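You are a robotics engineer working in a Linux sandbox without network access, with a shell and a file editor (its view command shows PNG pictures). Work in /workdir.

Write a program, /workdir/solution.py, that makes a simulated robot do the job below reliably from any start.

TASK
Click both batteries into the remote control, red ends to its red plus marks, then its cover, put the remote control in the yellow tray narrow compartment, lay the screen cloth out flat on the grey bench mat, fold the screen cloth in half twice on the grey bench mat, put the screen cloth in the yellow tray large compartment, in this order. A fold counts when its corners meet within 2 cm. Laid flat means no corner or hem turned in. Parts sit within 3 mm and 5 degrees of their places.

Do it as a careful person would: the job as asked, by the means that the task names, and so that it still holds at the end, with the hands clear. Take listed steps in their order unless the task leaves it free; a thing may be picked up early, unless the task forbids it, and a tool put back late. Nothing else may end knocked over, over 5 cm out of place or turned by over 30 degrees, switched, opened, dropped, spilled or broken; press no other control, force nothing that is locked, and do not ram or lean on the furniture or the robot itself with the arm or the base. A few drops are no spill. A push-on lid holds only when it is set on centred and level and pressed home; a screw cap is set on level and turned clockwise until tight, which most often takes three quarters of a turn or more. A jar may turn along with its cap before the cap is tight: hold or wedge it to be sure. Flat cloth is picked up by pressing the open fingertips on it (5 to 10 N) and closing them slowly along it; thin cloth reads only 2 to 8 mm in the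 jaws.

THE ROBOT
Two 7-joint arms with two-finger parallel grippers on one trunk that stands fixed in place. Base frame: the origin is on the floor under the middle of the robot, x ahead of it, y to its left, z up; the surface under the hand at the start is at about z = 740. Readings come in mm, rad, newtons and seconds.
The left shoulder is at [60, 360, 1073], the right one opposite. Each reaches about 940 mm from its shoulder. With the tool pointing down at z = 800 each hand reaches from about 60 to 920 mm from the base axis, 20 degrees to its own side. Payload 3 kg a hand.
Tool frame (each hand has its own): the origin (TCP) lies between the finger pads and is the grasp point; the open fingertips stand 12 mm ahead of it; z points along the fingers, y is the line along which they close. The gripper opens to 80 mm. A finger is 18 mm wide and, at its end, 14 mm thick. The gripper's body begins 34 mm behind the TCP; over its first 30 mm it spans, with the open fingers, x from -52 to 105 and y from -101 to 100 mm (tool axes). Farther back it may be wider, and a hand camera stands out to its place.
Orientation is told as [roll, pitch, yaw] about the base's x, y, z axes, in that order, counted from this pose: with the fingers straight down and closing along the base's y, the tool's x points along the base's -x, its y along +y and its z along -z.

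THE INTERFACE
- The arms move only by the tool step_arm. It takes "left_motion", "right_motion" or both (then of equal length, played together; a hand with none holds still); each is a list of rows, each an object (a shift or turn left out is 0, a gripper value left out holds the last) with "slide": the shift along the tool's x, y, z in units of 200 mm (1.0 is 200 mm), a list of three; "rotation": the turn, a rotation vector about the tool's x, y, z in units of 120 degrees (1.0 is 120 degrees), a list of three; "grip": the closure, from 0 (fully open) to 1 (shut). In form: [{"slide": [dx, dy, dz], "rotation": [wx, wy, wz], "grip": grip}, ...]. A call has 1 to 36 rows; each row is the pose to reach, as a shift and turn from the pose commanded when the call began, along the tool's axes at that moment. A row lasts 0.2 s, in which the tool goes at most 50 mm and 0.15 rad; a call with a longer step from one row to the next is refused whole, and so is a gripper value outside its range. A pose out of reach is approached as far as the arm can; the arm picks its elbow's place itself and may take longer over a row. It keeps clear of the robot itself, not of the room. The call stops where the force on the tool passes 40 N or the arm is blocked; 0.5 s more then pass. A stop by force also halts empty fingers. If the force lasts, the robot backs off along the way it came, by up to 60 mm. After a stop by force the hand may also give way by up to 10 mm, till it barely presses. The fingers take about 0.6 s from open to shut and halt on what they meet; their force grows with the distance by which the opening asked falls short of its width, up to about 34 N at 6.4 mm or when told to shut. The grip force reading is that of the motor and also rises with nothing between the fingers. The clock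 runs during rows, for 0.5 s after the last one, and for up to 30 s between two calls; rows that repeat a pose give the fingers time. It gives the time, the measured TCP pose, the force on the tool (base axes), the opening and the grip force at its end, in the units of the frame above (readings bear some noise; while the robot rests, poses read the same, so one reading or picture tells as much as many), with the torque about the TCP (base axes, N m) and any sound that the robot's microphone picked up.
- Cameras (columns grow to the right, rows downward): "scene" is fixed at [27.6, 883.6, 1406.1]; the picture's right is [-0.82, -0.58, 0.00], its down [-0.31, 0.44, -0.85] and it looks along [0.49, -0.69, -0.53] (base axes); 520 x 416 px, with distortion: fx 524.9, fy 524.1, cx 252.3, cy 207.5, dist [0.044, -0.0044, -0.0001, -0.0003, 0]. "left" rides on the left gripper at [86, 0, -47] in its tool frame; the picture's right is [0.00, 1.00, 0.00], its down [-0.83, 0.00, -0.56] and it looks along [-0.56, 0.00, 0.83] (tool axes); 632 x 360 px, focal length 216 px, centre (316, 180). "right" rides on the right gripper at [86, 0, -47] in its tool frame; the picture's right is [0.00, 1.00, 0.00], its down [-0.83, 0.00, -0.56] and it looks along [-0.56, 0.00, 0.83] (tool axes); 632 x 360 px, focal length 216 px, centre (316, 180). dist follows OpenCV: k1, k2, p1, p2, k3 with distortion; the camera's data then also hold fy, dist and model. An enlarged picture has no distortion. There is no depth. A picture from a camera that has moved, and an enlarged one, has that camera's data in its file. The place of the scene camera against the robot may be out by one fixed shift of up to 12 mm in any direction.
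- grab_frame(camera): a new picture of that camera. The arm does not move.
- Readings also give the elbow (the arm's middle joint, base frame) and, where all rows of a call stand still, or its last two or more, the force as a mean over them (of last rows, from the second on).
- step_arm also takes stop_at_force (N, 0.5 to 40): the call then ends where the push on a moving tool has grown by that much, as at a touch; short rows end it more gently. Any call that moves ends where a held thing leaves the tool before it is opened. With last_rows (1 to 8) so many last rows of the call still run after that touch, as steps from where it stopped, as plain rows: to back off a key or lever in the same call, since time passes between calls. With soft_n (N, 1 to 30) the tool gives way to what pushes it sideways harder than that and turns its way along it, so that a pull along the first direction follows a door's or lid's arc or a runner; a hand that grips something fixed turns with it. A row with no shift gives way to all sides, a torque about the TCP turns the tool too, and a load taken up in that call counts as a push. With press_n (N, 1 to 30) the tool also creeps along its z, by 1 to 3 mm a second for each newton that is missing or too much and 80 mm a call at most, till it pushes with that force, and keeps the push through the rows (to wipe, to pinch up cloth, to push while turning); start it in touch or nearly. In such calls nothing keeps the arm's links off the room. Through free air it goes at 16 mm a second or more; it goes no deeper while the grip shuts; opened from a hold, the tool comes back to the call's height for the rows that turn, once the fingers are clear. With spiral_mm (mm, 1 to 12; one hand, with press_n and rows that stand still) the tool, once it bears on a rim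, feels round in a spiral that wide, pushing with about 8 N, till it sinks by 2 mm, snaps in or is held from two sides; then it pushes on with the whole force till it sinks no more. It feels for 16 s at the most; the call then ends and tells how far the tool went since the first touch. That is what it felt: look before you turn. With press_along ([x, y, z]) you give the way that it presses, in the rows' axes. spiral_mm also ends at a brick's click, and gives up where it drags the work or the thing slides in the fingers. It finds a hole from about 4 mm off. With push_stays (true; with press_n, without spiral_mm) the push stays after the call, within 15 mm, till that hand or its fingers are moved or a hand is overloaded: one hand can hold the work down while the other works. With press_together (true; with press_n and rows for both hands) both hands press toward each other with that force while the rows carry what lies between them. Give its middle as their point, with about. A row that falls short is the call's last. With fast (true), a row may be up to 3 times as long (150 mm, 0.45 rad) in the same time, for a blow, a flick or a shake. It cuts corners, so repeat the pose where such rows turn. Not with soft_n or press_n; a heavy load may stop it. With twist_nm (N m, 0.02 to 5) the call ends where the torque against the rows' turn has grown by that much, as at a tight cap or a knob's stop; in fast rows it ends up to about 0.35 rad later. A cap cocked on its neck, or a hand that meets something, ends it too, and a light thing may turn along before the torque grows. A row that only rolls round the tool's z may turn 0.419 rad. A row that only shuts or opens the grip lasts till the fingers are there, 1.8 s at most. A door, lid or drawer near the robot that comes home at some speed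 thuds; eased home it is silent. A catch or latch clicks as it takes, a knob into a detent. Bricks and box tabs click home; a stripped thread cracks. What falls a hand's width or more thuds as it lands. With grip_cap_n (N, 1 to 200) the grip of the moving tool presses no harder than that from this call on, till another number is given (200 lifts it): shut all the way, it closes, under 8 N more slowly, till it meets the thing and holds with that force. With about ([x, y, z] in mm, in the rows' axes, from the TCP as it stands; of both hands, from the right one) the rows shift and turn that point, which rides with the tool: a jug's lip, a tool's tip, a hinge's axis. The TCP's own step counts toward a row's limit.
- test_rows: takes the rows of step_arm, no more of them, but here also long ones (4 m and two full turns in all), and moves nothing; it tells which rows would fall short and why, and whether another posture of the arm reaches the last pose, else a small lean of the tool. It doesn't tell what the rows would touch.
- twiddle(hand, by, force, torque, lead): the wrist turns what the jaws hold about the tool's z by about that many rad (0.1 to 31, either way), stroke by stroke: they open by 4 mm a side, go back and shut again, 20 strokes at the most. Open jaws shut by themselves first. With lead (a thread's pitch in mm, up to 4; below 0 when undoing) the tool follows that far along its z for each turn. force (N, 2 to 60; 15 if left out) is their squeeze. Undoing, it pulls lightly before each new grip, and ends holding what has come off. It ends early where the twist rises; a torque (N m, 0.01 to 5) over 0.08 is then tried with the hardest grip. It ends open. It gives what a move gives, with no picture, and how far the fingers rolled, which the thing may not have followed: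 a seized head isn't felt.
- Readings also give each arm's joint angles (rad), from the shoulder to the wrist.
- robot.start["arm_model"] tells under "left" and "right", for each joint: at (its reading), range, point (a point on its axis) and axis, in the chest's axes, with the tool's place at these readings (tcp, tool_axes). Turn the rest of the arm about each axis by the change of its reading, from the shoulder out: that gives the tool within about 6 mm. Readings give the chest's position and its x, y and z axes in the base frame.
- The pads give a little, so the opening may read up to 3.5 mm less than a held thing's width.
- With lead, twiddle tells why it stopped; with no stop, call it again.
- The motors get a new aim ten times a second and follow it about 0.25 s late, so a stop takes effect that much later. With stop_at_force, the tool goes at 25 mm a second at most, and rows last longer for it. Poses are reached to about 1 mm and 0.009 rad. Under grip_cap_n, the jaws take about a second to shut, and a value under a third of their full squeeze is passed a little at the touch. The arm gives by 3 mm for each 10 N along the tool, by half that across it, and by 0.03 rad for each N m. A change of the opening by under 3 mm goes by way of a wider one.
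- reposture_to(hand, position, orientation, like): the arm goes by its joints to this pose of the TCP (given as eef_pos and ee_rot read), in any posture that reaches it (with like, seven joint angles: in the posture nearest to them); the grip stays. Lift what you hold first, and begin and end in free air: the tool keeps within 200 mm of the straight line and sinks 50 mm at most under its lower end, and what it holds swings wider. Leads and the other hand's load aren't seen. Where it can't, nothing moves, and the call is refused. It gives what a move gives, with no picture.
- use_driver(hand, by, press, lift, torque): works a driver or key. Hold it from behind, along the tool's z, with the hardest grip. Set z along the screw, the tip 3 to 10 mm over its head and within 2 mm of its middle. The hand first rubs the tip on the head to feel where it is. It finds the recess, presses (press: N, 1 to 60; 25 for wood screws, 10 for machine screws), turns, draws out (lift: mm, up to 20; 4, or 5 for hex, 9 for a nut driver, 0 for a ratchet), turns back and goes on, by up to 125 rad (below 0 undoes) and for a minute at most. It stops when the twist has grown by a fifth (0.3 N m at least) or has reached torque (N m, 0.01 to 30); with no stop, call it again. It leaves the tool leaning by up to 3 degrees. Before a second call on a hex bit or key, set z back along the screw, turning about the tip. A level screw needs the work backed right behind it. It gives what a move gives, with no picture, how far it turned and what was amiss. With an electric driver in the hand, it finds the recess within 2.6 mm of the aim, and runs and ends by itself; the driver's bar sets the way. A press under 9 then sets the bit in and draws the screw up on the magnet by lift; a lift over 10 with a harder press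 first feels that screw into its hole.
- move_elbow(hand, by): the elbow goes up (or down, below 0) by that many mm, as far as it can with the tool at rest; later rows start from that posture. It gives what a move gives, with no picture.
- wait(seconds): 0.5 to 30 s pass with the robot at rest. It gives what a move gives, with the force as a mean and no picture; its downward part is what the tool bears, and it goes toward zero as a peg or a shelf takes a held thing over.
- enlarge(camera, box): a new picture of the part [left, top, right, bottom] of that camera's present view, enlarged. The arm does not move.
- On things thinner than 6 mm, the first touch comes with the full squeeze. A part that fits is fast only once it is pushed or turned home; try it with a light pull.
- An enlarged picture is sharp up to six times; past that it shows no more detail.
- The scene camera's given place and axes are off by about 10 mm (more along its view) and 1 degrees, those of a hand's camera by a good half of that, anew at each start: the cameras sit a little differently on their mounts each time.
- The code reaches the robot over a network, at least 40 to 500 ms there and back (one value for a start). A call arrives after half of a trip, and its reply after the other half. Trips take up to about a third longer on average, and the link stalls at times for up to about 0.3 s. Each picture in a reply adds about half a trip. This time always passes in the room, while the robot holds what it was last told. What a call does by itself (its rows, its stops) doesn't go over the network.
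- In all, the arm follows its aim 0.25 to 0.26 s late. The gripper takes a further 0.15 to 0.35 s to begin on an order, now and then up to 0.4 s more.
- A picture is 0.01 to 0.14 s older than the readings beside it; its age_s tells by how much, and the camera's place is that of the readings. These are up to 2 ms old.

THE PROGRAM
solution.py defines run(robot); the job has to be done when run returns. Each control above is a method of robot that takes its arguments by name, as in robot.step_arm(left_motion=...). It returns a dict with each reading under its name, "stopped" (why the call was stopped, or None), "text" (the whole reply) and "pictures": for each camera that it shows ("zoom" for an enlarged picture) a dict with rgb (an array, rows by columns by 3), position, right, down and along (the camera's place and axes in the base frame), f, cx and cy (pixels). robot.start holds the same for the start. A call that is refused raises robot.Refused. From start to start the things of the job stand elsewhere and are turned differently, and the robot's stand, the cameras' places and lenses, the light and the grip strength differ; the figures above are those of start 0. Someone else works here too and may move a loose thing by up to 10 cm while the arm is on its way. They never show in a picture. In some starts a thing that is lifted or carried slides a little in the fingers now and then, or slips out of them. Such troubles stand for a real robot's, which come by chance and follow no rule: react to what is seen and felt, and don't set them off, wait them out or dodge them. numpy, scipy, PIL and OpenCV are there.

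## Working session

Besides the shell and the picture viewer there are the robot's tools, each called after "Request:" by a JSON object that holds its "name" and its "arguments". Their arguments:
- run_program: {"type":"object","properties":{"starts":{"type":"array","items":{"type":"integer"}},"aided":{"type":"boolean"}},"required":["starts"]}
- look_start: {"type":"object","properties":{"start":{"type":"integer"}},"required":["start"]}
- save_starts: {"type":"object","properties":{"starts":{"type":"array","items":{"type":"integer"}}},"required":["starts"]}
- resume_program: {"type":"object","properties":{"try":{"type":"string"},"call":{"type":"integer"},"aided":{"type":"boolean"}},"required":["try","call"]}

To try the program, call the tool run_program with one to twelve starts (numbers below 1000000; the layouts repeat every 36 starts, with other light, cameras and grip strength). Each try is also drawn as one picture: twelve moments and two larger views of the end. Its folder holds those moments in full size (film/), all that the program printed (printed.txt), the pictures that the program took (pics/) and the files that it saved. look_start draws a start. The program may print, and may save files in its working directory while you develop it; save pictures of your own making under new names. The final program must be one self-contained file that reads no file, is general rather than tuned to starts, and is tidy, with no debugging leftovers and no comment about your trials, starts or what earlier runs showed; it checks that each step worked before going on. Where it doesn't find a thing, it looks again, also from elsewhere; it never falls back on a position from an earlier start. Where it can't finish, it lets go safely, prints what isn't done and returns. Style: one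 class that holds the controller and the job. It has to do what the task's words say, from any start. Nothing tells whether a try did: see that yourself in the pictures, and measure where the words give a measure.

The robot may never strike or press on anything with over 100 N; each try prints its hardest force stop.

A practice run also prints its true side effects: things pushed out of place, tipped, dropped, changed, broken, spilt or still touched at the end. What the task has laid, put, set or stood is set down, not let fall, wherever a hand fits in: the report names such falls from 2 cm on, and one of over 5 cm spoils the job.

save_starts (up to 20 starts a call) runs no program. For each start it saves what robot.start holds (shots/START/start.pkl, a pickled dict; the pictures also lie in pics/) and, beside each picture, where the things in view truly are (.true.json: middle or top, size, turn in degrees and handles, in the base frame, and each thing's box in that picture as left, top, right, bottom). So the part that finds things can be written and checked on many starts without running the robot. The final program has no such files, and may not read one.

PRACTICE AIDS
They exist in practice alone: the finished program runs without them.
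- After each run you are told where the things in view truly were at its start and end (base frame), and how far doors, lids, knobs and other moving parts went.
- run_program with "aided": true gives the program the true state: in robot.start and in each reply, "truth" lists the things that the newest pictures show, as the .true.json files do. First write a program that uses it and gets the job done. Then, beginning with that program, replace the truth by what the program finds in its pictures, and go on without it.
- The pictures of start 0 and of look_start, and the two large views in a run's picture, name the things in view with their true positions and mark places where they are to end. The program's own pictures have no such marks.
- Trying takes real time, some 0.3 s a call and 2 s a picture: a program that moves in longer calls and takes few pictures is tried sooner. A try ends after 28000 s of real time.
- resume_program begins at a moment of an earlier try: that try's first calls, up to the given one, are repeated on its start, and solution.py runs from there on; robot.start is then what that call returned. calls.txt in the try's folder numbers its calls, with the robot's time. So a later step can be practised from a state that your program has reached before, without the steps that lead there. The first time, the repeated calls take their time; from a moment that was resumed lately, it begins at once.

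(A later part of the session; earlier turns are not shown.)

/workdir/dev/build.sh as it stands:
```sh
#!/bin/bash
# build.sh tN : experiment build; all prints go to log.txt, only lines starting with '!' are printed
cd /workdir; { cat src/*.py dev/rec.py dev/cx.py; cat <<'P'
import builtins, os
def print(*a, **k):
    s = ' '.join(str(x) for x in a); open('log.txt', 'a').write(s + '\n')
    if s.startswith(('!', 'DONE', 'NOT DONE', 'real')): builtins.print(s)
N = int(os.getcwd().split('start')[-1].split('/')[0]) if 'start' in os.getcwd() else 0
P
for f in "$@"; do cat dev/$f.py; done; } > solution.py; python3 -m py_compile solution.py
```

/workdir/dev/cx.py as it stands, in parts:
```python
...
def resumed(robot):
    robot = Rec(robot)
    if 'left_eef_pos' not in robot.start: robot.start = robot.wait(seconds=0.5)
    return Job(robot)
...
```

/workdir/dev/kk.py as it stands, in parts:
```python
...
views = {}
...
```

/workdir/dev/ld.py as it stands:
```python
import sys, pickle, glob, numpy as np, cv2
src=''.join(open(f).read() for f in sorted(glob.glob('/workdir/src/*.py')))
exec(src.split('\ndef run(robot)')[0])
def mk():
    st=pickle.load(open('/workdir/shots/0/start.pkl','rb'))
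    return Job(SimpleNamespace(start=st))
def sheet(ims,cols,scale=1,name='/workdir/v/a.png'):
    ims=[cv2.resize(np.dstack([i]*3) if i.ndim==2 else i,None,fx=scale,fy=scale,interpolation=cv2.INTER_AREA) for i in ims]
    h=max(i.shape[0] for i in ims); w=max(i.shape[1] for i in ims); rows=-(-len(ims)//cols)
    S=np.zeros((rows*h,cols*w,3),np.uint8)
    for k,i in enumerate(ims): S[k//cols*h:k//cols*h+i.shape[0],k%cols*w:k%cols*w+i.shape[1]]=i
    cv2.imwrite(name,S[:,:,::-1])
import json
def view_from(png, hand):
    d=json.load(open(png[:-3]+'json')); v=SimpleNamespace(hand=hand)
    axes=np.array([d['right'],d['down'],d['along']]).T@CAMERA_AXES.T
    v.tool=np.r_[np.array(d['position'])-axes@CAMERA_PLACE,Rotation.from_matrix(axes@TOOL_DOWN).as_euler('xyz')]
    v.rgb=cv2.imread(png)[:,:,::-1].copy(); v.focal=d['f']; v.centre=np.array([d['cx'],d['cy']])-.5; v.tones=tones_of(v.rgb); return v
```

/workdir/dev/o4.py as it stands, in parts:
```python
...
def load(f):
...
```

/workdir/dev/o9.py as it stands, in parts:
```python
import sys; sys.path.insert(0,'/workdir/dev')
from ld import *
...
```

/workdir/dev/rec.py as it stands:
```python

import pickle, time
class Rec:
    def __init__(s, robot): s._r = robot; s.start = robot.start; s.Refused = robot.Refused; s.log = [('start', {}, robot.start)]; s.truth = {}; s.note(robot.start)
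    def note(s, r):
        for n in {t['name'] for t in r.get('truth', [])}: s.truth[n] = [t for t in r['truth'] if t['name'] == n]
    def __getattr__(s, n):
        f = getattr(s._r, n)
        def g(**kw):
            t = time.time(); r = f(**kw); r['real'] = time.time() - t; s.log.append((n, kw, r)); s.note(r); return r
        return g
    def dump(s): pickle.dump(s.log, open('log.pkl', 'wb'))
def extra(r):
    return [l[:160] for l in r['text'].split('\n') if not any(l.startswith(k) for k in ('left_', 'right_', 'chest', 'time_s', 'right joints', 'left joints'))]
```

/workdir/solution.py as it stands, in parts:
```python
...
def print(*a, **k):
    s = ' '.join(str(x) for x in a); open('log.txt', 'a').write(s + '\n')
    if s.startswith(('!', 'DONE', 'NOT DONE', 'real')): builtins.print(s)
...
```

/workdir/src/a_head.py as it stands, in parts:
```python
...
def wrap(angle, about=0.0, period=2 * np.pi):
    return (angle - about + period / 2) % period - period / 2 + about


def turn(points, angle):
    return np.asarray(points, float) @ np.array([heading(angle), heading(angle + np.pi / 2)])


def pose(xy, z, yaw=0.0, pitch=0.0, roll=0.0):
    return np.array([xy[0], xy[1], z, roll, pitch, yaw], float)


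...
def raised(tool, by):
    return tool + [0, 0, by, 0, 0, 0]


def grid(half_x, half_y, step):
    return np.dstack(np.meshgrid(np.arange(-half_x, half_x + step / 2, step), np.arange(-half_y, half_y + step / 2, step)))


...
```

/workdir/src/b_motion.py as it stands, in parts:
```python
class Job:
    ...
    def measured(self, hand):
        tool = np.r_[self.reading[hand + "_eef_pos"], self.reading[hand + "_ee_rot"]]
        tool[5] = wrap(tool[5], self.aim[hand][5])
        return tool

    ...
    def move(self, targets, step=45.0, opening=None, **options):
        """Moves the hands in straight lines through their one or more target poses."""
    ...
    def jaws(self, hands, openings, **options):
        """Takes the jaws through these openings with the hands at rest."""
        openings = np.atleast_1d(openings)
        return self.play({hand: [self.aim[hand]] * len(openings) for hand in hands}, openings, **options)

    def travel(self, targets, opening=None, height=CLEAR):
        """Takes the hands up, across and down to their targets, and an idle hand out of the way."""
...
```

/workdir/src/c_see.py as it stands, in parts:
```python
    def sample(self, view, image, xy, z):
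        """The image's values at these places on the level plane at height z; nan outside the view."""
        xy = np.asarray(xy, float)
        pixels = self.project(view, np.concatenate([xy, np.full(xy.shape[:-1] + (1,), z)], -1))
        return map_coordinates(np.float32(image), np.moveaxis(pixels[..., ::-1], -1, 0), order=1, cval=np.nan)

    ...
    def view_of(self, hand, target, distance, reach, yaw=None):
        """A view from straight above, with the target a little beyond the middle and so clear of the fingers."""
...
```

Request:
{"name": "run_program", "arguments": {"starts": [438,484,531,575,579,623,449,487,528,565,607,647], "aided": true}}

```text
start 438: the program ran to its end; ended at 202 s after 108 calls; force stops 0; side effects: none; picture: runs/049_start438/film.png
truly, at the start (base frame, mm): remote control middle [396.0, -265.0, 761.0], turned 91.0 degrees; battery middle [460.0, -205.0, 755.0], turned 91.0 degrees; battery middle [496.0, -204.0, 755.0], turned -89.0 degrees; battery cover middle [478.0, -315.0, 757.0], turned 85.0 degrees; yellow tray narrow compartment top [565.0, 399.0, 744.0], turned -105.0 degrees; screen cloth middle [483.0, 176.0, 753.0], its own corners [[363.0, 74.0, 741.0], [574.0, 70.0, 741.0], [595.0, 266.0, 743.0], [377.0, 276.0, 742.0]], 43% lying open; grey bench mat top [480.0, 160.0, 740.0], turned 0.0 degrees; yellow tray large compartment top [417.0, 439.0, 744.0], turned -105.0 degrees; red loom middle [570.0, -386.0, 743.0]; yellow loom middle [670.0, -386.0, 743.0]; remote board middle [438.0, -265.0, 745.0], turned 1.0 degrees; red plug middle [593.0, -468.0, 745.0], turned -95.0 degrees; yellow plug middle [647.0, -468.0, 745.0], turned -76.0 degrees; red plug middle [547.0, -468.0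, 745.0], turned -85.0 degrees; yellow plug middle [693.0, -468.0, 745.0], turned -109.0 degrees; yellow tray middle [460.0, 428.0, 752.0], turned -105.0 degrees
truly, at the end (base frame, mm): remote control middle [396.0, -265.0, 761.0], turned 91.0 degrees; battery middle [460.0, -205.0, 755.0], turned 91.0 degrees; battery middle [496.0, -204.0, 755.0], turned -89.0 degrees; battery cover middle [478.0, -315.0, 757.0], turned 85.0 degrees; yellow tray narrow compartment top [565.0, 399.0, 744.0], turned -105.0 degrees; screen cloth middle [422.0, 449.0, 749.0], its own corners [[496.0, 372.0, 747.0], [469.0, 344.0, 745.0], [466.0, 346.0, 747.0], [478.0, 372.0, 748.0]], 29% lying open; grey bench mat top [480.0, 160.0, 740.0], turned 0.0 degrees; yellow tray large compartment top [417.0, 439.0, 744.0], turned -105.0 degrees; yellow tray middle [460.0, 428.0, 752.0], turned -105.0 degrees; red plug middle [547.0, -468.0, 745.0], turned -85.0 degrees; pilot bulb middle [550.0, 660.0, 765.0], turned -90.0 degrees; red loom middle [570.0, -386.0, 743.0]; control knob middle [595.0, 660.0, 756.0], turned -40.0 degrees; red plug middle [593.0, -468.0, 745.0], turned -95.0 degrees; remote board middle [438.0, -265.0, 745.0], turned 1.0 degrees; fuse cap middle [647.0, 670.0, 761.0], turned -90.0 degrees
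!  pinch 2.4/36 2.8/28
! strip bottom-top near (5 9) far (5 0) size [320. 156.]
! margin 10.0 middle width 160.7
!  pinch 6.9/31 1.8/36
! quarter (-26 15) (-27 16) (-1 16) max 32 size [162. 170.]
!  pinch 9.6/25
! tray (-34 20) (-32 23) (-4 18) max 40 size [168. 171.]
DONE [-1.  6.] 581

start 484: the program ran to its end; ended at 242 s after 120 calls; force stops 0; side effects: none; picture: runs/049_start484/film.png
truly, at the start (base frame, mm): remote control middle [453.0, -298.0, 761.0], turned -89.0 degrees; battery middle [389.0, -359.0, 755.0], turned -89.0 degrees; battery middle [353.0, -360.0, 755.0], turned 91.0 degrees; battery cover middle [370.0, -249.0, 757.0], turned -95.0 degrees; yellow tray narrow compartment top [642.0, 380.0, 744.0], turned -102.0 degrees; screen cloth middle [537.0, 122.0, 753.0], its own corners [[411.0, 29.0, 741.0], [620.0, 9.0, 741.0], [655.0, 204.0, 743.0], [439.0, 229.0, 742.0]], 43% lying open; grey bench mat top [480.0, 111.0, 740.0], turned 0.0 degrees; yellow tray large compartment top [492.0, 413.0, 744.0], turned -102.0 degrees; red loom middle [570.0, -436.0, 743.0]; red plug middle [547.0, -518.0, 745.0], turned -85.0 degrees; red plug middle [593.0, -518.0, 745.0], turned -95.0 degrees; yellow loom middle [670.0, -436.0, 743.0]; yellow plug middle [647.0, -518.0, 745.0], turned -76.0 degrees; yellow plug middle [693.0, -518.0, 745.0], turned -109.0 degrees; remote board middle [411.0, -299.0, 745.0], turned -179.0 degrees
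truly, at the end (base frame, mm): remote control middle [453.0, -298.0, 761.0], turned -89.0 degrees; battery middle [389.0, -359.0, 755.0], turned -89.0 degrees; battery middle [353.0, -360.0, 755.0], turned 91.0 degrees; battery cover middle [370.0, -249.0, 757.0], turned -95.0 degrees; yellow tray narrow compartment top [642.0, 380.0, 744.0], turned -102.0 degrees; screen cloth middle [491.0, 409.0, 752.0], its own corners [[564.0, 349.0, 750.0], [559.0, 329.0, 745.0], [549.0, 303.0, 746.0], [558.0, 334.0, 748.0]], 28% lying open; grey bench mat top [480.0, 111.0, 740.0], turned 0.0 degrees; yellow tray large compartment top [492.0, 413.0, 744.0], turned -102.0 degrees; yellow tray middle [536.0, 403.0, 752.0], turned -102.0 degrees; pilot bulb middle [550.0, 610.0, 765.0], turned -90.0 degrees; control knob middle [595.0, 610.0, 756.0], turned -40.0 degrees; screening can middle [700.0, 607.0, 778.0], turned -90.0 degrees; fuse cap middle [647.0, 620.0, 761.0], turned -90.0 degrees; remote board middle [411.0, -299.0, 745.0], turned -179.0 degrees; red loom middle [570.0, -436.0, 743.0]; red plug middle [547.0, -518.0, 745.0], turned -85.0 degrees
!  pinch 2.8/6 2.8/10
!  pinch 2.9/11 2.8/13
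!  pinch 2.9/13 2.6/13
! strip bottom-top near (8 9) far (7 -2) size [319. 156.]
! margin 11.5 middle width 160.7
!  pinch 8.2/21 3.1/5
!  pinch 8.2/21 2.5/9
!  pinch 8.2/21 2.7/13
! quarter (3 -9) (-22 -2) (8 -11) max 32 size [173. 156.]
!  pinch 6.3/5
!  pinch 4.6/7
!  pinch 3.7/27
! tray (-21 2) (-48 8) (-16 4) max 48 size [178. 162.]
DONE [ -2. -11.] 768

start 531: the program ran to its end; ended at 201 s after 124 calls; force stops 0; side effects: none; picture: runs/049_start531/film.png
truly, at the start (base frame, mm): remote control middle [380.0, -349.0, 761.0], turned 174.0 degrees; battery middle [327.0, -279.0, 755.0], turned 174.0 degrees; battery middle [331.0, -243.0, 755.0], turned -6.0 degrees; battery cover middle [439.0, -273.0, 757.0], turned 168.0 degrees; yellow tray narrow compartment top [678.0, 380.0, 744.0], turned -88.0 degrees; screen cloth middle [538.0, 107.0, 753.0], its own corners [[428.0, -6.0, 741.0], [638.0, 8.0, 741.0], [641.0, 206.0, 744.0], [423.0, 196.0, 742.0]], 42% lying open; grey bench mat top [480.0, 111.0, 740.0], turned 0.0 degrees; yellow tray large compartment top [524.0, 375.0, 744.0], turned -88.0 degrees; red loom middle [570.0, -436.0, 743.0]; red plug middle [547.0, -518.0, 745.0], turned -85.0 degrees; red plug middle [593.0, -518.0, 745.0], turned -95.0 degrees; yellow loom middle [670.0, -436.0, 743.0]; yellow plug middle [647.0, -518.0, 745.0], turned -76.0 degrees; remote board middle [384.0, -308.0, 745.0], turned 84.0 degrees; yellow plug middle [693.0, -518.0, 745.0], turned -109.0 degrees; yellow tray middle [569.0, 376.0, 752.0], turned -88.0 degrees
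truly, at the end (base frame, mm): remote control middle [380.0, -349.0, 761.0], turned 174.0 degrees; battery middle [327.0, -279.0, 755.0], turned 174.0 degrees; battery middle [331.0, -243.0, 755.0], turned -6.0 degrees; battery cover middle [439.0, -273.0, 757.0], turned 168.0 degrees; yellow tray narrow compartment top [678.0, 380.0, 744.0], turned -88.0 degrees; screen cloth middle [518.0, 381.0, 751.0], its own corners [[613.0, 327.0, 745.0], [580.0, 295.0, 745.0], [583.0, 287.0, 747.0], [574.0, 329.0, 748.0]], 28% lying open; grey bench mat top [480.0, 111.0, 740.0], turned 0.0 degrees; yellow tray large compartment top [524.0, 375.0, 744.0], turned -88.0 degrees; yellow tray middle [569.0, 376.0, 752.0], turned -88.0 degrees; screening can middle [700.0, 607.0, 778.0], turned -90.0 degrees; control knob middle [595.0, 610.0, 756.0], turned -40.0 degrees; pilot bulb middle [550.0, 610.0, 765.0], turned -90.0 degrees; fuse cap middle [647.0, 620.0, 761.0], turned -90.0 degrees; remote board middle [384.0, -308.0, 745.0], turned 84.0 degrees; red loom middle [570.0, -436.0, 743.0]; red plug middle [547.0, -518.0, 745.0], turned -85.0 degrees
!  pinch 2.8/21 3.7/5
!  pinch 2.8/21 1.7/21
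! strip bottom-top near (33 39) far (8 1) size [321. 154.]
! margin 12.5 middle width 158.2
!  pinch 7.9/19 1.8/17
! quarter (-3 11) (-13 1) (23 16) max 40 size [162. 159.]
!  pinch 5.5/15
! tray (-32 33) (-40 29) (1 39) max 50 size [174. 175.]
DONE [-10.   3.] 562

start 575: the program ran to its end; ended at 233 s after 114 calls; force stops 0; side effects: none; picture: runs/049_start575/film.png
truly, at the start (base frame, mm): remote control middle [456.0, -308.0, 761.0], turned -165.0 degrees; battery middle [381.0, -260.0, 755.0], turned -165.0 degrees; battery middle [372.0, -225.0, 755.0], turned 15.0 degrees; battery cover middle [483.0, -216.0, 757.0], turned -171.0 degrees; yellow tray narrow compartment top [591.0, 453.0, 744.0], turned -87.0 degrees; screen cloth middle [539.0, 72.0, 753.0], its own corners [[446.0, -55.0, 741.0], [652.0, -11.0, 741.0], [627.0, 186.0, 744.0], [413.0, 145.0, 742.0]], 43% lying open; grey bench mat top [480.0, 111.0, 740.0], turned 0.0 degrees; yellow tray large compartment top [438.0, 446.0, 744.0], turned -87.0 degrees; red loom middle [570.0, -436.0, 743.0]; remote board middle [445.0, -267.0, 745.0], turned 105.0 degrees; red plug middle [547.0, -518.0, 745.0], turned -85.0 degrees; red plug middle [593.0, -518.0, 745.0], turned -95.0 degrees; yellow loom middle [670.0, -436.0, 743.0]; yellow plug middle [647.0, -518.0, 745.0], turned -76.0 degrees; yellow plug middle [693.0, -518.0, 745.0], turned -109.0 degrees
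truly, at the end (base frame, mm): remote control middle [456.0, -308.0, 761.0], turned -165.0 degrees; battery middle [381.0, -260.0, 755.0], turned -165.0 degrees; battery middle [372.0, -225.0, 755.0], turned 15.0 degrees; battery cover middle [483.0, -216.0, 757.0], turned -171.0 degrees; yellow tray narrow compartment top [591.0, 453.0, 744.0], turned -87.0 degrees; screen cloth middle [437.0, 453.0, 750.0], its own corners [[530.0, 397.0, 745.0], [506.0, 358.0, 746.0], [501.0, 365.0, 747.0], [511.0, 397.0, 747.0]], 28% lying open; grey bench mat top [480.0, 111.0, 740.0], turned 0.0 degrees; yellow tray large compartment top [438.0, 446.0, 744.0], turned -87.0 degrees; yellow tray middle [482.0, 448.0, 752.0], turned -87.0 degrees; pilot bulb middle [550.0, 610.0, 765.0], turned -90.0 degrees; control knob middle [595.0, 610.0, 756.0], turned -40.0 degrees; fuse cap middle [647.0, 620.0, 761.0], turned -90.0 degrees; screening can middle [700.0, 607.0, 778.0], turned -90.0 degrees; control knob middle [597.0, 655.0, 756.0], turned -125.0 degrees; fittings board middle [625.0, 655.0, 750.0], turned -90.0 degrees; cartridge fuse middle [550.0, 700.0, 764.0], turned -90.0 degrees
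!  pinch 2.9/13 2.5/24
!  pinch 2.5/13 2.5/24
!  pinch 2.8/15 2.5/24
! strip bottom-top near (9 7) far (7 2) size [319. 155.]
! margin 12.0 middle width 159.4
!  pinch 3.9/30 1.9/28
! quarter (-17 22) (-29 25) (0 18) max 39 size [165. 168.]
!  pinch 10.8/29
! tray (-39 24) (-32 29) (0 19) max 46 size [168. 169.]
DONE [-6.  1.] 651

start 579: the program ran to its end; ended at 281 s after 122 calls; force stops 0; side effects: none; picture: runs/049_start579/film.png
truly, at the start (base frame, mm): remote control middle [483.0, -230.0, 761.0], turned -173.0 degrees; battery middle [416.0, -173.0, 755.0], turned -173.0 degrees; battery middle [412.0, -137.0, 755.0], turned 7.0 degrees; battery cover middle [523.0, -142.0, 757.0], turned -179.0 degrees; yellow tray narrow compartment top [622.0, 398.0, 744.0], turned -90.0 degrees; screen cloth middle [527.0, 87.0, 753.0], its own corners [[438.0, -42.0, 741.0], [642.0, 8.0, 741.0], [612.0, 203.0, 744.0], [399.0, 156.0, 742.0]], 43% lying open; yellow tray large compartment top [468.0, 398.0, 744.0], turned -90.0 degrees; red loom middle [570.0, -436.0, 743.0]; red plug middle [547.0, -518.0, 745.0], turned -85.0 degrees; yellow loom middle [670.0, -436.0, 743.0]; red plug middle [593.0, -518.0, 745.0], turned -95.0 degrees; remote board middle [478.0, -188.0, 745.0], turned 97.0 degrees; yellow plug middle [647.0, -518.0, 745.0], turned -76.0 degrees; yellow tray middle [513.0, 398.0, 752.0], turned -90.0 degrees; yellow plug middle [693.0, -518.0, 745.0], turned -109.0 degrees
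truly, at the end (base frame, mm): remote control middle [483.0, -230.0, 761.0], turned -173.0 degrees; battery middle [416.0, -173.0, 755.0], turned -173.0 degrees; battery middle [412.0, -137.0, 755.0], turned 7.0 degrees; battery cover middle [523.0, -142.0, 757.0], turned -179.0 degrees; yellow tray narrow compartment top [622.0, 398.0, 744.0], turned -90.0 degrees; screen cloth middle [473.0, 396.0, 751.0], its own corners [[548.0, 326.0, 747.0], [547.0, 316.0, 745.0], [529.0, 302.0, 747.0], [551.0, 334.0, 746.0]], 27% lying open; grey bench mat top [480.0, 111.0, 740.0], turned 0.0 degrees; yellow tray large compartment top [468.0, 398.0, 744.0], turned -90.0 degrees; yellow tray middle [513.0, 398.0, 752.0], turned -90.0 degrees; pilot bulb middle [550.0, 610.0, 765.0], turned -90.0 degrees; control knob middle [595.0, 610.0, 756.0], turned -40.0 degrees; fuse cap middle [647.0, 620.0, 761.0], turned -90.0 degrees; screening can middle [700.0, 607.0, 778.0], turned -90.0 degrees; red loom middle [570.0, -436.0, 743.0]; red plug middle [547.0, -518.0, 745.0], turned -85.0 degrees; control knob middle [597.0, 655.0, 756.0], turned -125.0 degrees
!  pinch 3.5/6 6.6/4
!  pinch 3.1/21 4.3/5
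!  pinch 3.1/20 3.6/5
! strip bottom-top near (12 1) far (14 10) size [322. 155.]
! margin 7.5 middle width 158.7
!  pinch 1.9/21 7.2/4
!  pinch 1.9/21 4.7/4
!  pinch 1.9/21 2.8/5
! quarter (9 -5) (-10 12) (19 -12) max 37 size [164. 160.]
!  pinch 7.2/13
!  pinch 7.7/9
!  pinch 7.8/10
! tray (-10 1) (-25 18) (8 -3) max 39 size [168. 167.]
DONE [ 1. -8.] 802

start 623: the program ran to its end; ended at 233 s after 114 calls; force stops 0; side effects: none; picture: runs/049_start623/film.png
truly, at the start (base frame, mm): remote control middle [374.0, -143.0, 761.0], turned -8.0 degrees; battery middle [425.0, -215.0, 755.0], turned -8.0 degrees; battery middle [420.0, -250.0, 755.0], turned 172.0 degrees; battery cover middle [313.0, -217.0, 757.0], turned -14.0 degrees; yellow tray narrow compartment top [600.0, 436.0, 744.0], turned -86.0 degrees; screen cloth middle [495.0, 66.0, 753.0], its own corners [[377.0, -38.0, 741.0], [588.0, -39.0, 741.0], [605.0, 158.0, 744.0], [387.0, 164.0, 742.0]], 43% lying open; grey bench mat top [480.0, 111.0, 740.0], turned 0.0 degrees; yellow tray large compartment top [447.0, 425.0, 744.0], turned -86.0 degrees; red loom middle [570.0, -436.0, 743.0]; yellow loom middle [670.0, -436.0, 743.0]; red plug middle [593.0, -518.0, 745.0], turned -95.0 degrees; red plug middle [547.0, -518.0, 745.0], turned -85.0 degrees; yellow plug middle [647.0, -518.0, 745.0], turned -76.0 degrees; yellow plug middle [693.0, -518.0, 745.0], turned -109.0 degrees; yellow tray middle [491.0, 428.0, 752.0], turned -86.0 degrees; remote board middle [368.0, -184.0, 745.0], turned -98.0 degrees
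truly, at the end (base frame, mm): remote control middle [374.0, -143.0, 761.0], turned -8.0 degrees; battery middle [425.0, -215.0, 755.0], turned -8.0 degrees; battery middle [420.0, -250.0, 755.0], turned 172.0 degrees; battery cover middle [313.0, -217.0, 757.0], turned -14.0 degrees; yellow tray narrow compartment top [600.0, 436.0, 744.0], turned -86.0 degrees; screen cloth middle [451.0, 432.0, 750.0], its own corners [[529.0, 389.0, 751.0], [539.0, 357.0, 745.0], [538.0, 353.0, 747.0], [537.0, 376.0, 748.0]], 28% lying open; grey bench mat top [480.0, 111.0, 740.0], turned 0.0 degrees; yellow tray large compartment top [447.0, 425.0, 744.0], turned -86.0 degrees; yellow tray middle [491.0, 428.0, 752.0], turned -86.0 degrees; pilot bulb middle [550.0, 610.0, 765.0], turned -90.0 degrees; control knob middle [595.0, 610.0, 756.0], turned -40.0 degrees; fuse cap middle [647.0, 620.0, 761.0], turned -90.0 degrees; screening can middle [700.0, 607.0, 778.0], turned -90.0 degrees; control knob middle [597.0, 655.0, 756.0], turned -125.0 degrees; fittings board middle [625.0, 655.0, 750.0], turned -90.0 degrees; red loom middle [570.0, -436.0, 743.0]
!  pinch 2.8/10 3.0/8
!  pinch 2.6/14 2.7/12
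!  pinch 2.3/26 2.5/26
! strip bottom-top near (9 7) far (8 4) size [320. 157.]
! margin 10.5 middle width 161.0
!  pinch 8.9/19 2.4/22
! quarter (4 -14) (-6 -13) (10 -15) max 18 size [160. 160.]
!  pinch 6.6/16
! tray (-33 -5) (-37 -4) (-14 -6) max 37 size [178. 165.]
DONE [3. 2.] 623

start 449: the program ran to its end; ended at 231 s after 114 calls; force stops 0; side effects: none; picture: runs/049_start449/film.png
truly, at the start (base frame, mm): remote control middle [503.0, -124.0, 761.0], turned 12.0 degrees; battery middle [576.0, -175.0, 755.0], turned 12.0 degrees; battery middle [583.0, -210.0, 755.0], turned -168.0 degrees; battery cover middle [471.0, -214.0, 757.0], turned 6.0 degrees; yellow tray narrow compartment top [573.0, 455.0, 744.0], turned -108.0 degrees; screen cloth middle [520.0, 158.0, 753.0], its own corners [[434.0, 27.0, 741.0], [637.0, 82.0, 741.0], [602.0, 276.0, 744.0], [390.0, 224.0, 742.0]], 43% lying open; grey bench mat top [480.0, 210.0, 740.0], turned 0.0 degrees; yellow tray large compartment top [427.0, 501.0, 744.0], turned -108.0 degrees; yellow loom middle [670.0, -336.0, 743.0]; red loom middle [570.0, -336.0, 743.0]; yellow plug middle [647.0, -418.0, 745.0], turned -76.0 degrees; red plug middle [593.0, -418.0, 745.0], turned -95.0 degrees; yellow plug middle [693.0, -418.0, 745.0], turned -109.0 degrees; red plug middle [547.0, -418.0, 745.0], turned -85.0 degrees; remote board middle [512.0, -165.0, 745.0], turned -78.0 degrees; yellow tray middle [469.0, 488.0, 752.0], turned -108.0 degrees
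truly, at the end (base frame, mm): remote control middle [503.0, -124.0, 761.0], turned 12.0 degrees; battery middle [576.0, -175.0, 755.0], turned 12.0 degrees; battery middle [583.0, -210.0, 755.0], turned -168.0 degrees; battery cover middle [471.0, -214.0, 757.0], turned 6.0 degrees; yellow tray narrow compartment top [573.0, 455.0, 744.0], turned -108.0 degrees; screen cloth middle [428.0, 491.0, 750.0], its own corners [[482.0, 405.0, 749.0], [473.0, 398.0, 745.0], [468.0, 380.0, 747.0], [489.0, 407.0, 748.0]], 29% lying open; grey bench mat top [480.0, 210.0, 740.0], turned 0.0 degrees; yellow tray large compartment top [427.0, 501.0, 744.0], turned -108.0 degrees; yellow tray middle [469.0, 488.0, 752.0], turned -108.0 degrees; pilot bulb middle [550.0, 710.0, 765.0], turned -90.0 degrees; red plug middle [547.0, -418.0, 745.0], turned -85.0 degrees; control knob middle [595.0, 710.0, 756.0], turned -40.0 degrees; red plug middle [593.0, -418.0, 745.0], turned -95.0 degrees; red loom middle [570.0, -336.0, 743.0]; fuse cap middle [647.0, 720.0, 761.0], turned -90.0 degrees; screening can middle [700.0, 707.0, 778.0], turned -90.0 degrees
!  pinch 2.4/28 3.1/27
! strip bottom-top near (15 -12) far (16 2) size [326. 157.]
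! margin 21.0 middle width 163.3
!  pinch 6.5/16 7.1/5
!  pinch 6.5/16 4.4/5
!  pinch 6.5/16 1.9/28
! quarter (9 6) (-10 3) (20 -13) max 34 size [164. 165.]
!  pinch 6.8/9
!  pinch 3.8/28
! tray (-9 6) (-28 6) (4 -6) max 34 size [176. 170.]
DONE [ -0. -15.] 690

start 487: the program ran to its end; ended at 177 s after 108 calls; force stops 0; side effects: none; picture: runs/049_start487/film.png
truly, at the start (base frame, mm): remote control middle [487.0, -283.0, 761.0], turned 162.0 degrees; battery middle [451.0, -203.0, 755.0], turned 162.0 degrees; battery middle [462.0, -169.0, 755.0], turned -18.0 degrees; battery cover middle [560.0, -221.0, 757.0], turned 156.0 degrees; yellow tray narrow compartment top [640.0, 424.0, 744.0], turned -73.0 degrees; screen cloth middle [456.0, 85.0, 753.0], its own corners [[388.0, -57.0, 741.0], [583.0, 24.0, 741.0], [522.0, 212.0, 743.0], [319.0, 133.0, 742.0]], 43% lying open; grey bench mat top [480.0, 111.0, 740.0], turned 0.0 degrees; yellow tray large compartment top [493.0, 378.0, 744.0], turned -73.0 degrees; remote board middle [500.0, -243.0, 745.0], turned 72.0 degrees; red loom middle [570.0, -436.0, 743.0]; yellow loom middle [670.0, -436.0, 743.0]; red plug middle [547.0, -518.0, 745.0], turned -85.0 degrees; red plug middle [593.0, -518.0, 745.0], turned -95.0 degrees; yellow plug middle [647.0, -518.0, 745.0], turned -76.0 degrees; yellow plug middle [693.0, -518.0, 745.0], turned -109.0 degrees; yellow tray middle [536.0, 391.0, 752.0], turned -73.0 degrees
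truly, at the end (base frame, mm): remote control middle [487.0, -283.0, 761.0], turned 162.0 degrees; battery middle [451.0, -203.0, 755.0], turned 162.0 degrees; battery middle [462.0, -169.0, 755.0], turned -18.0 degrees; battery cover middle [560.0, -221.0, 757.0], turned 156.0 degrees; yellow tray narrow compartment top [640.0, 424.0, 744.0], turned -73.0 degrees; screen cloth middle [488.0, 387.0, 749.0], its own corners [[597.0, 361.0, 745.0], [576.0, 320.0, 745.0], [578.0, 320.0, 747.0], [581.0, 355.0, 746.0]], 29% lying open; grey bench mat top [480.0, 111.0, 740.0], turned 0.0 degrees; yellow tray large compartment top [493.0, 378.0, 744.0], turned -73.0 degrees; yellow tray middle [536.0, 391.0, 752.0], turned -73.0 degrees; pilot bulb middle [550.0, 610.0, 765.0], turned -90.0 degrees; control knob middle [595.0, 610.0, 756.0], turned -40.0 degrees; screening can middle [700.0, 607.0, 778.0], turned -90.0 degrees; fuse cap middle [647.0, 620.0, 761.0], turned -90.0 degrees; control knob middle [597.0, 655.0, 756.0], turned -125.0 degrees; red loom middle [570.0, -436.0, 743.0]; red plug middle [547.0, -518.0, 745.0], turned -85.0 degrees
!  pinch 2.4/26 2.2/26
! strip bottom-top near (6 11) far (5 -5) size [316. 155.]
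! margin 8.5 middle width 160.0
!  pinch 12.7/26 2.0/23
! quarter (-19 29) (-28 26) (4 13) max 39 size [166. 169.]
!  pinch 12.0/19
! tray (-32 33) (-33 31) (-1 17) max 46 size [176. 171.]
DONE [-5.  6.] 502

start 528: the program ran to its end; ended at 218 s after 114 calls; force stops 0; side effects: none; picture: runs/049_start528/film.png
truly, at the start (base frame, mm): remote control middle [476.0, -255.0, 761.0], turned -164.0 degrees; battery middle [400.0, -210.0, 755.0], turned -164.0 degrees; battery middle [390.0, -175.0, 755.0], turned 16.0 degrees; battery cover middle [501.0, -162.0, 757.0], turned -170.0 degrees; yellow tray narrow compartment top [651.0, 422.0, 744.0], turned -82.0 degrees; screen cloth middle [471.0, 96.0, 753.0], its own corners [[372.0, -26.0, 741.0], [580.0, 7.0, 741.0], [565.0, 205.0, 743.0], [349.0, 175.0, 742.0]], 43% lying open; grey bench mat top [480.0, 111.0, 740.0], turned 0.0 degrees; yellow tray large compartment top [499.0, 400.0, 744.0], turned -82.0 degrees; red loom middle [570.0, -436.0, 743.0]; yellow loom middle [670.0, -436.0, 743.0]; red plug middle [593.0, -518.0, 745.0], turned -95.0 degrees; red plug middle [547.0, -518.0, 745.0], turned -85.0 degrees; yellow plug middle [647.0, -518.0, 745.0], turned -76.0 degrees; yellow plug middle [693.0, -518.0, 745.0], turned -109.0 degrees; remote board middle [464.0, -215.0, 745.0], turned 106.0 degrees; yellow tray middle [544.0, 406.0, 752.0], turned -82.0 degrees
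truly, at the end (base frame, mm): remote control middle [476.0, -255.0, 761.0], turned -164.0 degrees; battery middle [400.0, -210.0, 755.0], turned -164.0 degrees; battery middle [390.0, -175.0, 755.0], turned 16.0 degrees; battery cover middle [501.0, -162.0, 757.0], turned -170.0 degrees; yellow tray narrow compartment top [651.0, 422.0, 744.0], turned -82.0 degrees; screen cloth middle [494.0, 419.0, 752.0], its own corners [[588.0, 366.0, 749.0], [578.0, 359.0, 745.0], [573.0, 346.0, 747.0], [587.0, 368.0, 745.0]], 26% lying open; grey bench mat top [480.0, 111.0, 740.0], turned 0.0 degrees; yellow tray large compartment top [499.0, 400.0, 744.0], turned -82.0 degrees; yellow tray middle [543.0, 406.0, 752.0], turned -82.0 degrees; pilot bulb middle [550.0, 610.0, 765.0], turned -90.0 degrees; control knob middle [595.0, 610.0, 756.0], turned -40.0 degrees; screening can middle [700.0, 607.0, 778.0], turned -90.0 degrees; fuse cap middle [647.0, 620.0, 761.0], turned -90.0 degrees; control knob middle [597.0, 655.0, 756.0], turned -125.0 degrees; screening can middle [700.0, 655.0, 778.0], turned -90.0 degrees; red loom middle [570.0, -436.0, 743.0]
!  pinch 2.1/26 0.0/15
!  pinch 2.4/26
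! strip bottom-top near (9 5) far (8 4) size [320. 156.]
! margin 10.0 middle width 161.0
!  pinch 7.6/30 1.5/26
! quarter (20 -5) (-1 2) (15 -15) max 23 size [161. 159.]
!  pinch 11.3/24
! tray (-5 11) (-17 18) (2 1) max 26 size [168. 161.]
DONE [-6. 19.] 621

start 565: the program ran to its end; ended at 195 s after 115 calls; force stops 3, the hardest at 40 N; side effects: none; picture: runs/049_start565/film.png
truly, at the start (base frame, mm): remote control middle [434.0, -270.0, 761.0], turned 153.0 degrees; battery middle [410.0, -185.0, 755.0], turned 153.0 degrees; battery middle [426.0, -153.0, 755.0], turned -27.0 degrees; battery cover middle [516.0, -219.0, 757.0], turned 147.0 degrees; yellow tray narrow compartment top [562.0, 429.0, 744.0], turned -83.0 degrees; screen cloth middle [503.0, 58.0, 753.0], its own corners [[430.0, -82.0, 741.0], [627.0, -7.0, 741.0], [572.0, 183.0, 744.0], [367.0, 110.0, 742.0]], 43% lying open; grey bench mat top [480.0, 111.0, 740.0], turned 0.0 degrees; yellow tray large compartment top [410.0, 409.0, 744.0], turned -83.0 degrees; remote board middle [453.0, -232.0, 745.0], turned 63.0 degrees; red loom middle [570.0, -436.0, 743.0]; red plug middle [547.0, -518.0, 745.0], turned -85.0 degrees; red plug middle [593.0, -518.0, 745.0], turned -95.0 degrees; yellow loom middle [670.0, -436.0, 743.0]; yellow plug middle [647.0, -518.0, 745.0], turned -76.0 degrees; yellow tray middle [454.0, 415.0, 752.0], turned -83.0 degrees
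truly, at the end (base frame, mm): remote control middle [434.0, -270.0, 761.0], turned 153.0 degrees; battery middle [410.0, -185.0, 755.0], turned 153.0 degrees; battery middle [426.0, -153.0, 755.0], turned -27.0 degrees; battery cover middle [516.0, -219.0, 757.0], turned 147.0 degrees; yellow tray narrow compartment top [562.0, 429.0, 744.0], turned -83.0 degrees; screen cloth middle [409.0, 417.0, 748.0], its own corners [[493.0, 364.0, 750.0], [479.0, 349.0, 745.0], [508.0, 352.0, 745.0], [511.0, 364.0, 746.0]], 29% lying open; grey bench mat top [480.0, 111.0, 740.0], turned 0.0 degrees; yellow tray large compartment top [410.0, 409.0, 744.0], turned -83.0 degrees; yellow tray middle [454.0, 415.0, 752.0], turned -83.0 degrees; pilot bulb middle [550.0, 610.0, 765.0], turned -90.0 degrees; control knob middle [595.0, 610.0, 756.0], turned -40.0 degrees; fuse cap middle [647.0, 620.0, 761.0], turned -90.0 degrees; control knob middle [597.0, 655.0, 756.0], turned -125.0 degrees; red loom middle [570.0, -436.0, 743.0]; screening can middle [700.0, 607.0, 778.0], turned -90.0 degrees; red plug middle [547.0, -518.0, 745.0], turned -85.0 degrees
!  pinch 2.6/31 0.0/10 stops so far: 1, the hardest at 40 N
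!  pinch 2.2/38 stops so far: 3, the hardest at 40 N stopped in row 6 (right hand): the force on the tool passed its limit at 40 N (the readings are from after the stop); the commanded pose is now the measured one
! strip bottom-top near (5 -17) far (9 -28) size [321. 169.]
! margin 43.5 middle width 173.9
!  pinch 5.8/30 2.4/38 stops so far: 3, the hardest at 40 N
! quarter (17 6) (13 -29) (10 -29) max 35 size [173. 160.]
!  pinch 6.5/30 stops so far: 3, the hardest at 40 N
! tray (-12 16) (-14 -13) (-3 -18) max 35 size [178. 162.]
DONE [3. 5.] 574

start 607: the program ran to its end; ended at 235 s after 125 calls; force stops 3, the hardest at 40 N; side effects: none; picture: runs/049_start607/film.png
truly, at the start (base frame, mm): remote control middle [446.0, -407.0, 761.0], turned -122.0 degrees; battery middle [360.0, -424.0, 755.0], turned -122.0 degrees; battery middle [329.0, -404.0, 755.0], turned 58.0 degrees; battery cover middle [404.0, -321.0, 757.0], turned -128.0 degrees; yellow tray narrow compartment top [628.0, 348.0, 744.0], turned -70.0 degrees; screen cloth middle [531.0, -23.0, 753.0], its own corners [[419.0, -133.0, 741.0], [629.0, -123.0, 741.0], [636.0, 75.0, 744.0], [418.0, 70.0, 742.0]], 44% lying open; grey bench mat top [480.0, 10.0, 740.0], turned 0.0 degrees; yellow tray large compartment top [485.0, 295.0, 744.0], turned -70.0 degrees; remote board middle [411.0, -385.0, 745.0], turned 148.0 degrees; red loom middle [570.0, -536.0, 743.0]; red plug middle [547.0, -618.0, 745.0], turned -85.0 degrees; yellow loom middle [670.0, -536.0, 743.0]; red plug middle [593.0, -618.0, 745.0], turned -95.0 degrees; yellow plug middle [647.0, -618.0, 745.0], turned -76.0 degrees; yellow plug middle [693.0, -618.0, 745.0], turned -109.0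 degrees
truly, at the end (base frame, mm): remote control middle [446.0, -407.0, 761.0], turned -122.0 degrees; battery middle [360.0, -424.0, 755.0], turned -122.0 degrees; battery middle [329.0, -404.0, 755.0], turned 58.0 degrees; battery cover middle [404.0, -321.0, 757.0], turned -128.0 degrees; yellow tray narrow compartment top [628.0, 348.0, 744.0], turned -70.0 degrees; screen cloth middle [483.0, 301.0, 751.0], its own corners [[571.0, 268.0, 749.0], [560.0, 237.0, 745.0], [588.0, 253.0, 745.0], [587.0, 261.0, 746.0]], 28% lying open; grey bench mat top [480.0, 10.0, 740.0], turned 0.0 degrees; yellow tray large compartment top [485.0, 295.0, 744.0], turned -70.0 degrees; yellow tray middle [526.0, 310.0, 752.0], turned -70.0 degrees; pilot bulb middle [550.0, 510.0, 765.0], turned -90.0 degrees; control knob middle [595.0, 510.0, 756.0], turned -40.0 degrees; screening can middle [700.0, 507.0, 778.0], turned -90.0 degrees; fuse cap middle [647.0, 520.0, 761.0], turned -90.0 degrees; remote board middle [411.0, -385.0, 745.0], turned 148.0 degrees; control knob middle [597.0, 555.0, 756.0], turned -125.0 degrees; fittings board middle [625.0, 555.0, 750.0], turned -90.0 degrees
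!  pinch 2.6/29 2.2/28 stops so far: 3, the hardest at 40 N stopped in row 5 (right hand): the force on the tool passed its limit at 40 N (the readings are from after the stop); the commanded pose is now the measured one
! strip bottom-top near (-9 7) far (-11 -30) size [316. 163.]
! margin 26.5 middle width 166.0
!  pinch 2.5/10 2.0/29 stops so far: 3, the hardest at 40 N
!  pinch 2.4/16 2.0/28 stops so far: 3, the hardest at 40 N
! quarter (-9 21) (-8 -12) (-9 -14) max 35 size [168. 159.]
!  pinch 7.6/12 stops so far: 3, the hardest at 40 N
!  pinch 7.9/9 stops so far: 3, the hardest at 40 N
!  pinch 8.3/7 stops so far: 3, the hardest at 40 N
! tray (-25 21) (-20 -11) (-12 -13) max 36 size [175. 163.]
DONE [-3.  4.] 679

start 647: the program ran to its end; ended at 221 s after 126 calls; force stops 0; side effects: none; picture: runs/049_start647/film.png
truly, at the start (base frame, mm): remote control middle [456.0, -308.0, 761.0], turned -165.0 degrees; battery middle [381.0, -260.0, 755.0], turned -165.0 degrees; battery middle [372.0, -225.0, 755.0], turned 15.0 degrees; battery cover middle [483.0, -216.0, 757.0], turned -171.0 degrees; yellow tray narrow compartment top [591.0, 453.0, 744.0], turned -87.0 degrees; screen cloth middle [539.0, 72.0, 753.0], its own corners [[446.0, -55.0, 741.0], [652.0, -11.0, 741.0], [627.0, 186.0, 744.0], [413.0, 145.0, 742.0]], 43% lying open; grey bench mat top [480.0, 111.0, 740.0], turned 0.0 degrees; yellow tray large compartment top [438.0, 446.0, 744.0], turned -87.0 degrees; red loom middle [570.0, -436.0, 743.0]; red plug middle [547.0, -518.0, 745.0], turned -85.0 degrees; yellow loom middle [670.0, -436.0, 743.0]; red plug middle [593.0, -518.0, 745.0], turned -95.0 degrees; remote board middle [445.0, -267.0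, 745.0], turned 105.0 degrees; yellow plug middle [647.0, -518.0, 745.0], turned -76.0 degrees; yellow plug middle [693.0, -518.0, 745.0], turned -109.0 degrees; yellow tray middle [482.0, 448.0, 752.0], turned -87.0 degrees
truly, at the end (base frame, mm): remote control middle [456.0, -308.0, 761.0], turned -165.0 degrees; battery middle [381.0, -260.0, 755.0], turned -165.0 degrees; battery middle [372.0, -225.0, 755.0], turned 15.0 degrees; battery cover middle [483.0, -216.0, 757.0], turned -171.0 degrees; yellow tray narrow compartment top [591.0, 453.0, 744.0], turned -87.0 degrees; screen cloth middle [435.0, 463.0, 751.0], its own corners [[524.0, 397.0, 745.0], [493.0, 375.0, 745.0], [494.0, 370.0, 748.0], [516.0, 400.0, 745.0]], 27% lying open; grey bench mat top [480.0, 111.0, 740.0], turned 0.0 degrees; yellow tray large compartment top [438.0, 446.0, 744.0], turned -87.0 degrees; yellow tray middle [482.0, 448.0, 752.0], turned -87.0 degrees; pilot bulb middle [550.0, 610.0, 765.0], turned -90.0 degrees; control knob middle [595.0, 610.0, 756.0], turned -40.0 degrees; fuse cap middle [647.0, 620.0, 761.0], turned -90.0 degrees; screening can middle [700.0, 607.0, 778.0], turned -90.0 degrees; control knob middle [597.0, 655.0, 756.0], turned -125.0 degrees; fittings board middle [625.0, 655.0, 750.0], turned -90.0 degrees; cartridge fuse middle [550.0, 700.0, 764.0], turned -90.0 degrees
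!  pinch 2.5/30 2.9/9
!  pinch 2.5/30 2.5/13
!  pinch 2.5/30 2.4/14
! strip bottom-top near (5 9) far (4 -1) size [319. 156.]
! margin 10.0 middle width 160.0
!  pinch 7.5/30 2.3/30
! quarter (-17 21) (-21 17) (7 0) max 33 size [164. 162.]
!  pinch 8.5/30
! tray (-23 30) (-28 29) (3 8) max 40 size [174. 163.]
DONE [-6. 15.] 627
```

```bash
cd /workdir
grep -n enlarge runs/049_start438/calls.txt | tail -8 | tr '\n' ';'; grep -n enlarge runs/049_start565/calls.txt | tail -6 | tr '\n' ';'; grep -n enlarge runs/049_start623/calls.txt | tail -3 | tr '\n' ';'
cat > dev/d1.py <<'E'
V = {}
def run(robot):
    j = resumed(robot); h = 'left'
    c, _, j.lens = pickle.load(open('/workdir/runs/049_start438/views.pkl', 'rb'))['quarter']; yaw = wrap(c.yaw, 0, np.pi / 2)
    def K():
        j.robot.grab_frame(camera='left'); return turn(np.array(j.robot.truth['screen cloth'][0]['own_corners'])[:, :2] - c.centre, -yaw)
    f = lambda L: ' '.join('(%d %d)' % tuple(d) for d in np.round(L))
    K0 = K(); print('! start', f(K0))
    for name, p, d, F, W in (('corner', None, (-20, 0), 3, 0), ('corner', None, (0, -12), 3, 0), ('corner', None, (0, 15), 3, 0), ('corner', None, (15, 0), 3, 0),
                             ('corner', None, (-15, 0), 1.5, 0), ('spine', (-50, 55), (15, 0), 3, 0), ('spine', (-50, 55), (-15, 0), 3, 0), ('middle', (0, 0), (15, 0), 3, 76), ('middle', (0, 0), (-15, 0), 6, 76)):
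        p = K0[0] + [28, 28] if p is None else np.array(p)
        t = pose(c.centre + turn(p, yaw), 756, yaw)
        j.travel({h: raised(t, 25)}, opening=W, height=790); j.move({h: raised(t, 3)}, step=12); j.jaws([h], [W] * 4, press_n=F); z = j.measured(h)[2]
        j.move({h: j.aim[h] + np.r_[turn(d, yaw), 0, 0, 0, 0]}, step=5, press_n=F); fz = j.reading[h + '_wrist_force']
        j.move({h: raised(j.aim[h], 40)}); K1 = K()
        print('!', name, d, F, 'z', z, fz, 'moved L4 L3 L2 L1', f((K1 - K0)[[0, 3, 2, 1]]), 'max', round(max(np.linalg.norm(a - b) for a in K1 for b in K1))); K0 = K1
    j.view_of(h, np.r_[c.centre, 742], 260, 140, yaw)
E
dev/build.sh d1
```

```text
28:28 45.3 s enlarge;31:31 52.3 s enlarge;43:43 76.7 s enlarge;55:55 99.2 s enlarge;71:71 130.1 s enlarge;72:72 130.5 s enlarge;90:90 166.7 s enlarge;108:108 201.3 s enlarge;45:45 69.2 s enlarge;57:57 90.4 s enlarge;78:78 131.5 s enlarge;79:79 131.6 s enlarge;97:97 166.2 s enlarge;115:115 194.9 s enlarge;78:78 157.9 s enlarge;96:96 198.1 s enlarge;114:114 232.2 s enlarge;
```

Request:
{"name": "resume_program", "arguments": {"try": "049_start438", "call": 90, "aided": true}}

```text
start 438: the program ran to its end; ended at 234 s after 58 calls; force stops 0; side effects: none; picture: runs/050_start438/film.png
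truly, at the start (base frame, mm): remote control middle [396.0, -265.0, 761.0], turned 91.0 degrees; battery middle [460.0, -205.0, 755.0], turned 91.0 degrees; battery middle [496.0, -204.0, 755.0], turned -89.0 degrees; battery cover middle [478.0, -315.0, 757.0], turned 85.0 degrees; yellow tray narrow compartment top [565.0, 399.0, 744.0], turned -105.0 degrees; screen cloth middle [483.0, 176.0, 753.0], its own corners [[363.0, 74.0, 741.0], [574.0, 70.0, 741.0], [595.0, 266.0, 743.0], [377.0, 276.0, 742.0]], 43% lying open; grey bench mat top [480.0, 160.0, 740.0], turned 0.0 degrees; yellow tray large compartment top [417.0, 439.0, 744.0], turned -105.0 degrees; red loom middle [570.0, -386.0, 743.0]; yellow loom middle [670.0, -386.0, 743.0]; remote board middle [438.0, -265.0, 745.0], turned 1.0 degrees; red plug middle [593.0, -468.0, 745.0], turned -95.0 degrees; yellow plug middle [647.0, -468.0, 745.0], turned -76.0 degrees; red plug middle [547.0, -468.0, 745.0], turned -85.0 degrees; yellow plug middle [693.0, -468.0, 745.0], turned -109.0 degrees; yellow tray middle [460.0, 428.0, 752.0], turned -105.0 degrees
truly, at the end (base frame, mm): remote control middle [396.0, -265.0, 761.0], turned 91.0 degrees; battery middle [460.0, -205.0, 755.0], turned 91.0 degrees; battery middle [496.0, -204.0, 755.0], turned -89.0 degrees; battery cover middle [478.0, -315.0, 757.0], turned 85.0 degrees; yellow tray narrow compartment top [565.0, 399.0, 744.0], turned -105.0 degrees; screen cloth middle [465.0, 128.0, 744.0], its own corners [[380.0, 67.0, 742.0], [358.0, 92.0, 741.0], [357.0, 94.0, 744.0], [379.0, 89.0, 744.0]], 30% lying open; grey bench mat top [480.0, 160.0, 740.0], turned 0.0 degrees; yellow tray large compartment top [417.0, 439.0, 744.0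], turned -105.0 degrees; red plug middle [547.0, -468.0, 745.0], turned -85.0 degrees; red loom middle [570.0, -386.0, 743.0]; red plug middle [593.0, -468.0, 745.0], turned -95.0 degrees; remote board middle [438.0, -265.0, 745.0], turned 1.0 degrees; yellow plug middle [647.0, -468.0, 745.0], turned -76.0 degrees; yellow loom middle [670.0, -386.0, 743.0]; yellow plug middle [693.0, -468.0, 745.0], turned -109.0 degrees; yellow tray middle [460.0, 428.0, 752.0], turned -105.0 degrees
! start (-58 -88) (-83 -74) (-85 -72) (-58 -73)
! corner (-20, 0) 3 z 757.2 [1.1, 0.2, 3.0] moved L4 L3 L2 L1 (-20 2) (-18 1) (-17 5) (-17 5) max 32
! corner (0, -12) 3 z 757.5 [1.0, 0.1, 2.9] moved L4 L3 L2 L1 (2 -12) (2 -12) (1 -12) (1 -12) max 32
! corner (0, 15) 3 z 757.5 [0.0, -1.9, 2.5] moved L4 L3 L2 L1 (-1 11) (-1 11) (0 9) (0 9) max 31
! corner (15, 0) 3 z 757.6 [-1.5, -0.3, 4.3] moved L4 L3 L2 L1 (14 -2) (13 -2) (13 -4) (13 -3) max 30
! corner (-15, 0) 1.5 z 758.5 [0.3, -0.3, 1.1] moved L4 L3 L2 L1 (-12 0) (-10 1) (-9 3) (-9 2) max 30
! spine (15, 0) 3 z 757.1 [-1.5, 0.1, 2.8] moved L4 L3 L2 L1 (0 2) (-1 1) (0 1) (1 1) max 30
! spine (-15, 0) 3 z 756.6 [1.7, -1.0, 2.9] moved L4 L3 L2 L1 (0 -2) (-2 2) (-1 -1) (-2 -2) max 31
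! middle (15, 0) 3 z 756.6 [-1.5, 0.1, 4.1] moved L4 L3 L2 L1 (14 -1) (6 1) (6 0) (6 0) max 37
! middle (-15, 0) 6 z 756.4 [2.5, -1.0, 6.0] moved L4 L3 L2 L1 (-14 0) (-12 1) (-11 1) (-11 1) max 35
```

```bash
cd /workdir; cat > /tmp/a.py <<'E'
import sys; sys.path.insert(0,'/workdir/dev')
from ld import *
j=mk(); ims=[]
for tag in ('quarter','tray'):
  for d in sorted(glob.glob('/workdir/runs/049_*')):
    v=pickle.load(open(d+'/views.pkl','rb'))
    c,K,j.lens=v[tag]; yaw=wrap(c.yaw,0,np.pi/2)+(tag=='tray')*np.pi/2
    g=c.centre+turn(grid(100,100,0.8),yaw)
    im=np.dstack([np.nan_to_num(j.sample(c.view,c.view.rgb[...,k],g,743+4*(tag=='tray'))) for k in range(3)])
    im=np.clip(im*1.3,0,255).astype(np.uint8).copy()
    for k,p in enumerate(K):
        q=(turn(p-c.centre,-yaw)+100)/0.8; cv2.circle(im,tuple(np.int32(q)),2,[(0,255,0),(0,0,255),(0,255,255),(255,255,255)][k],-1)
    cv2.putText(im,d[-3:],(110,130),0,0.5,(255,255,255),1); ims.append(im)
sheet(ims,6)
E
python3 /tmp/a.py
```

```text
(no output)
```

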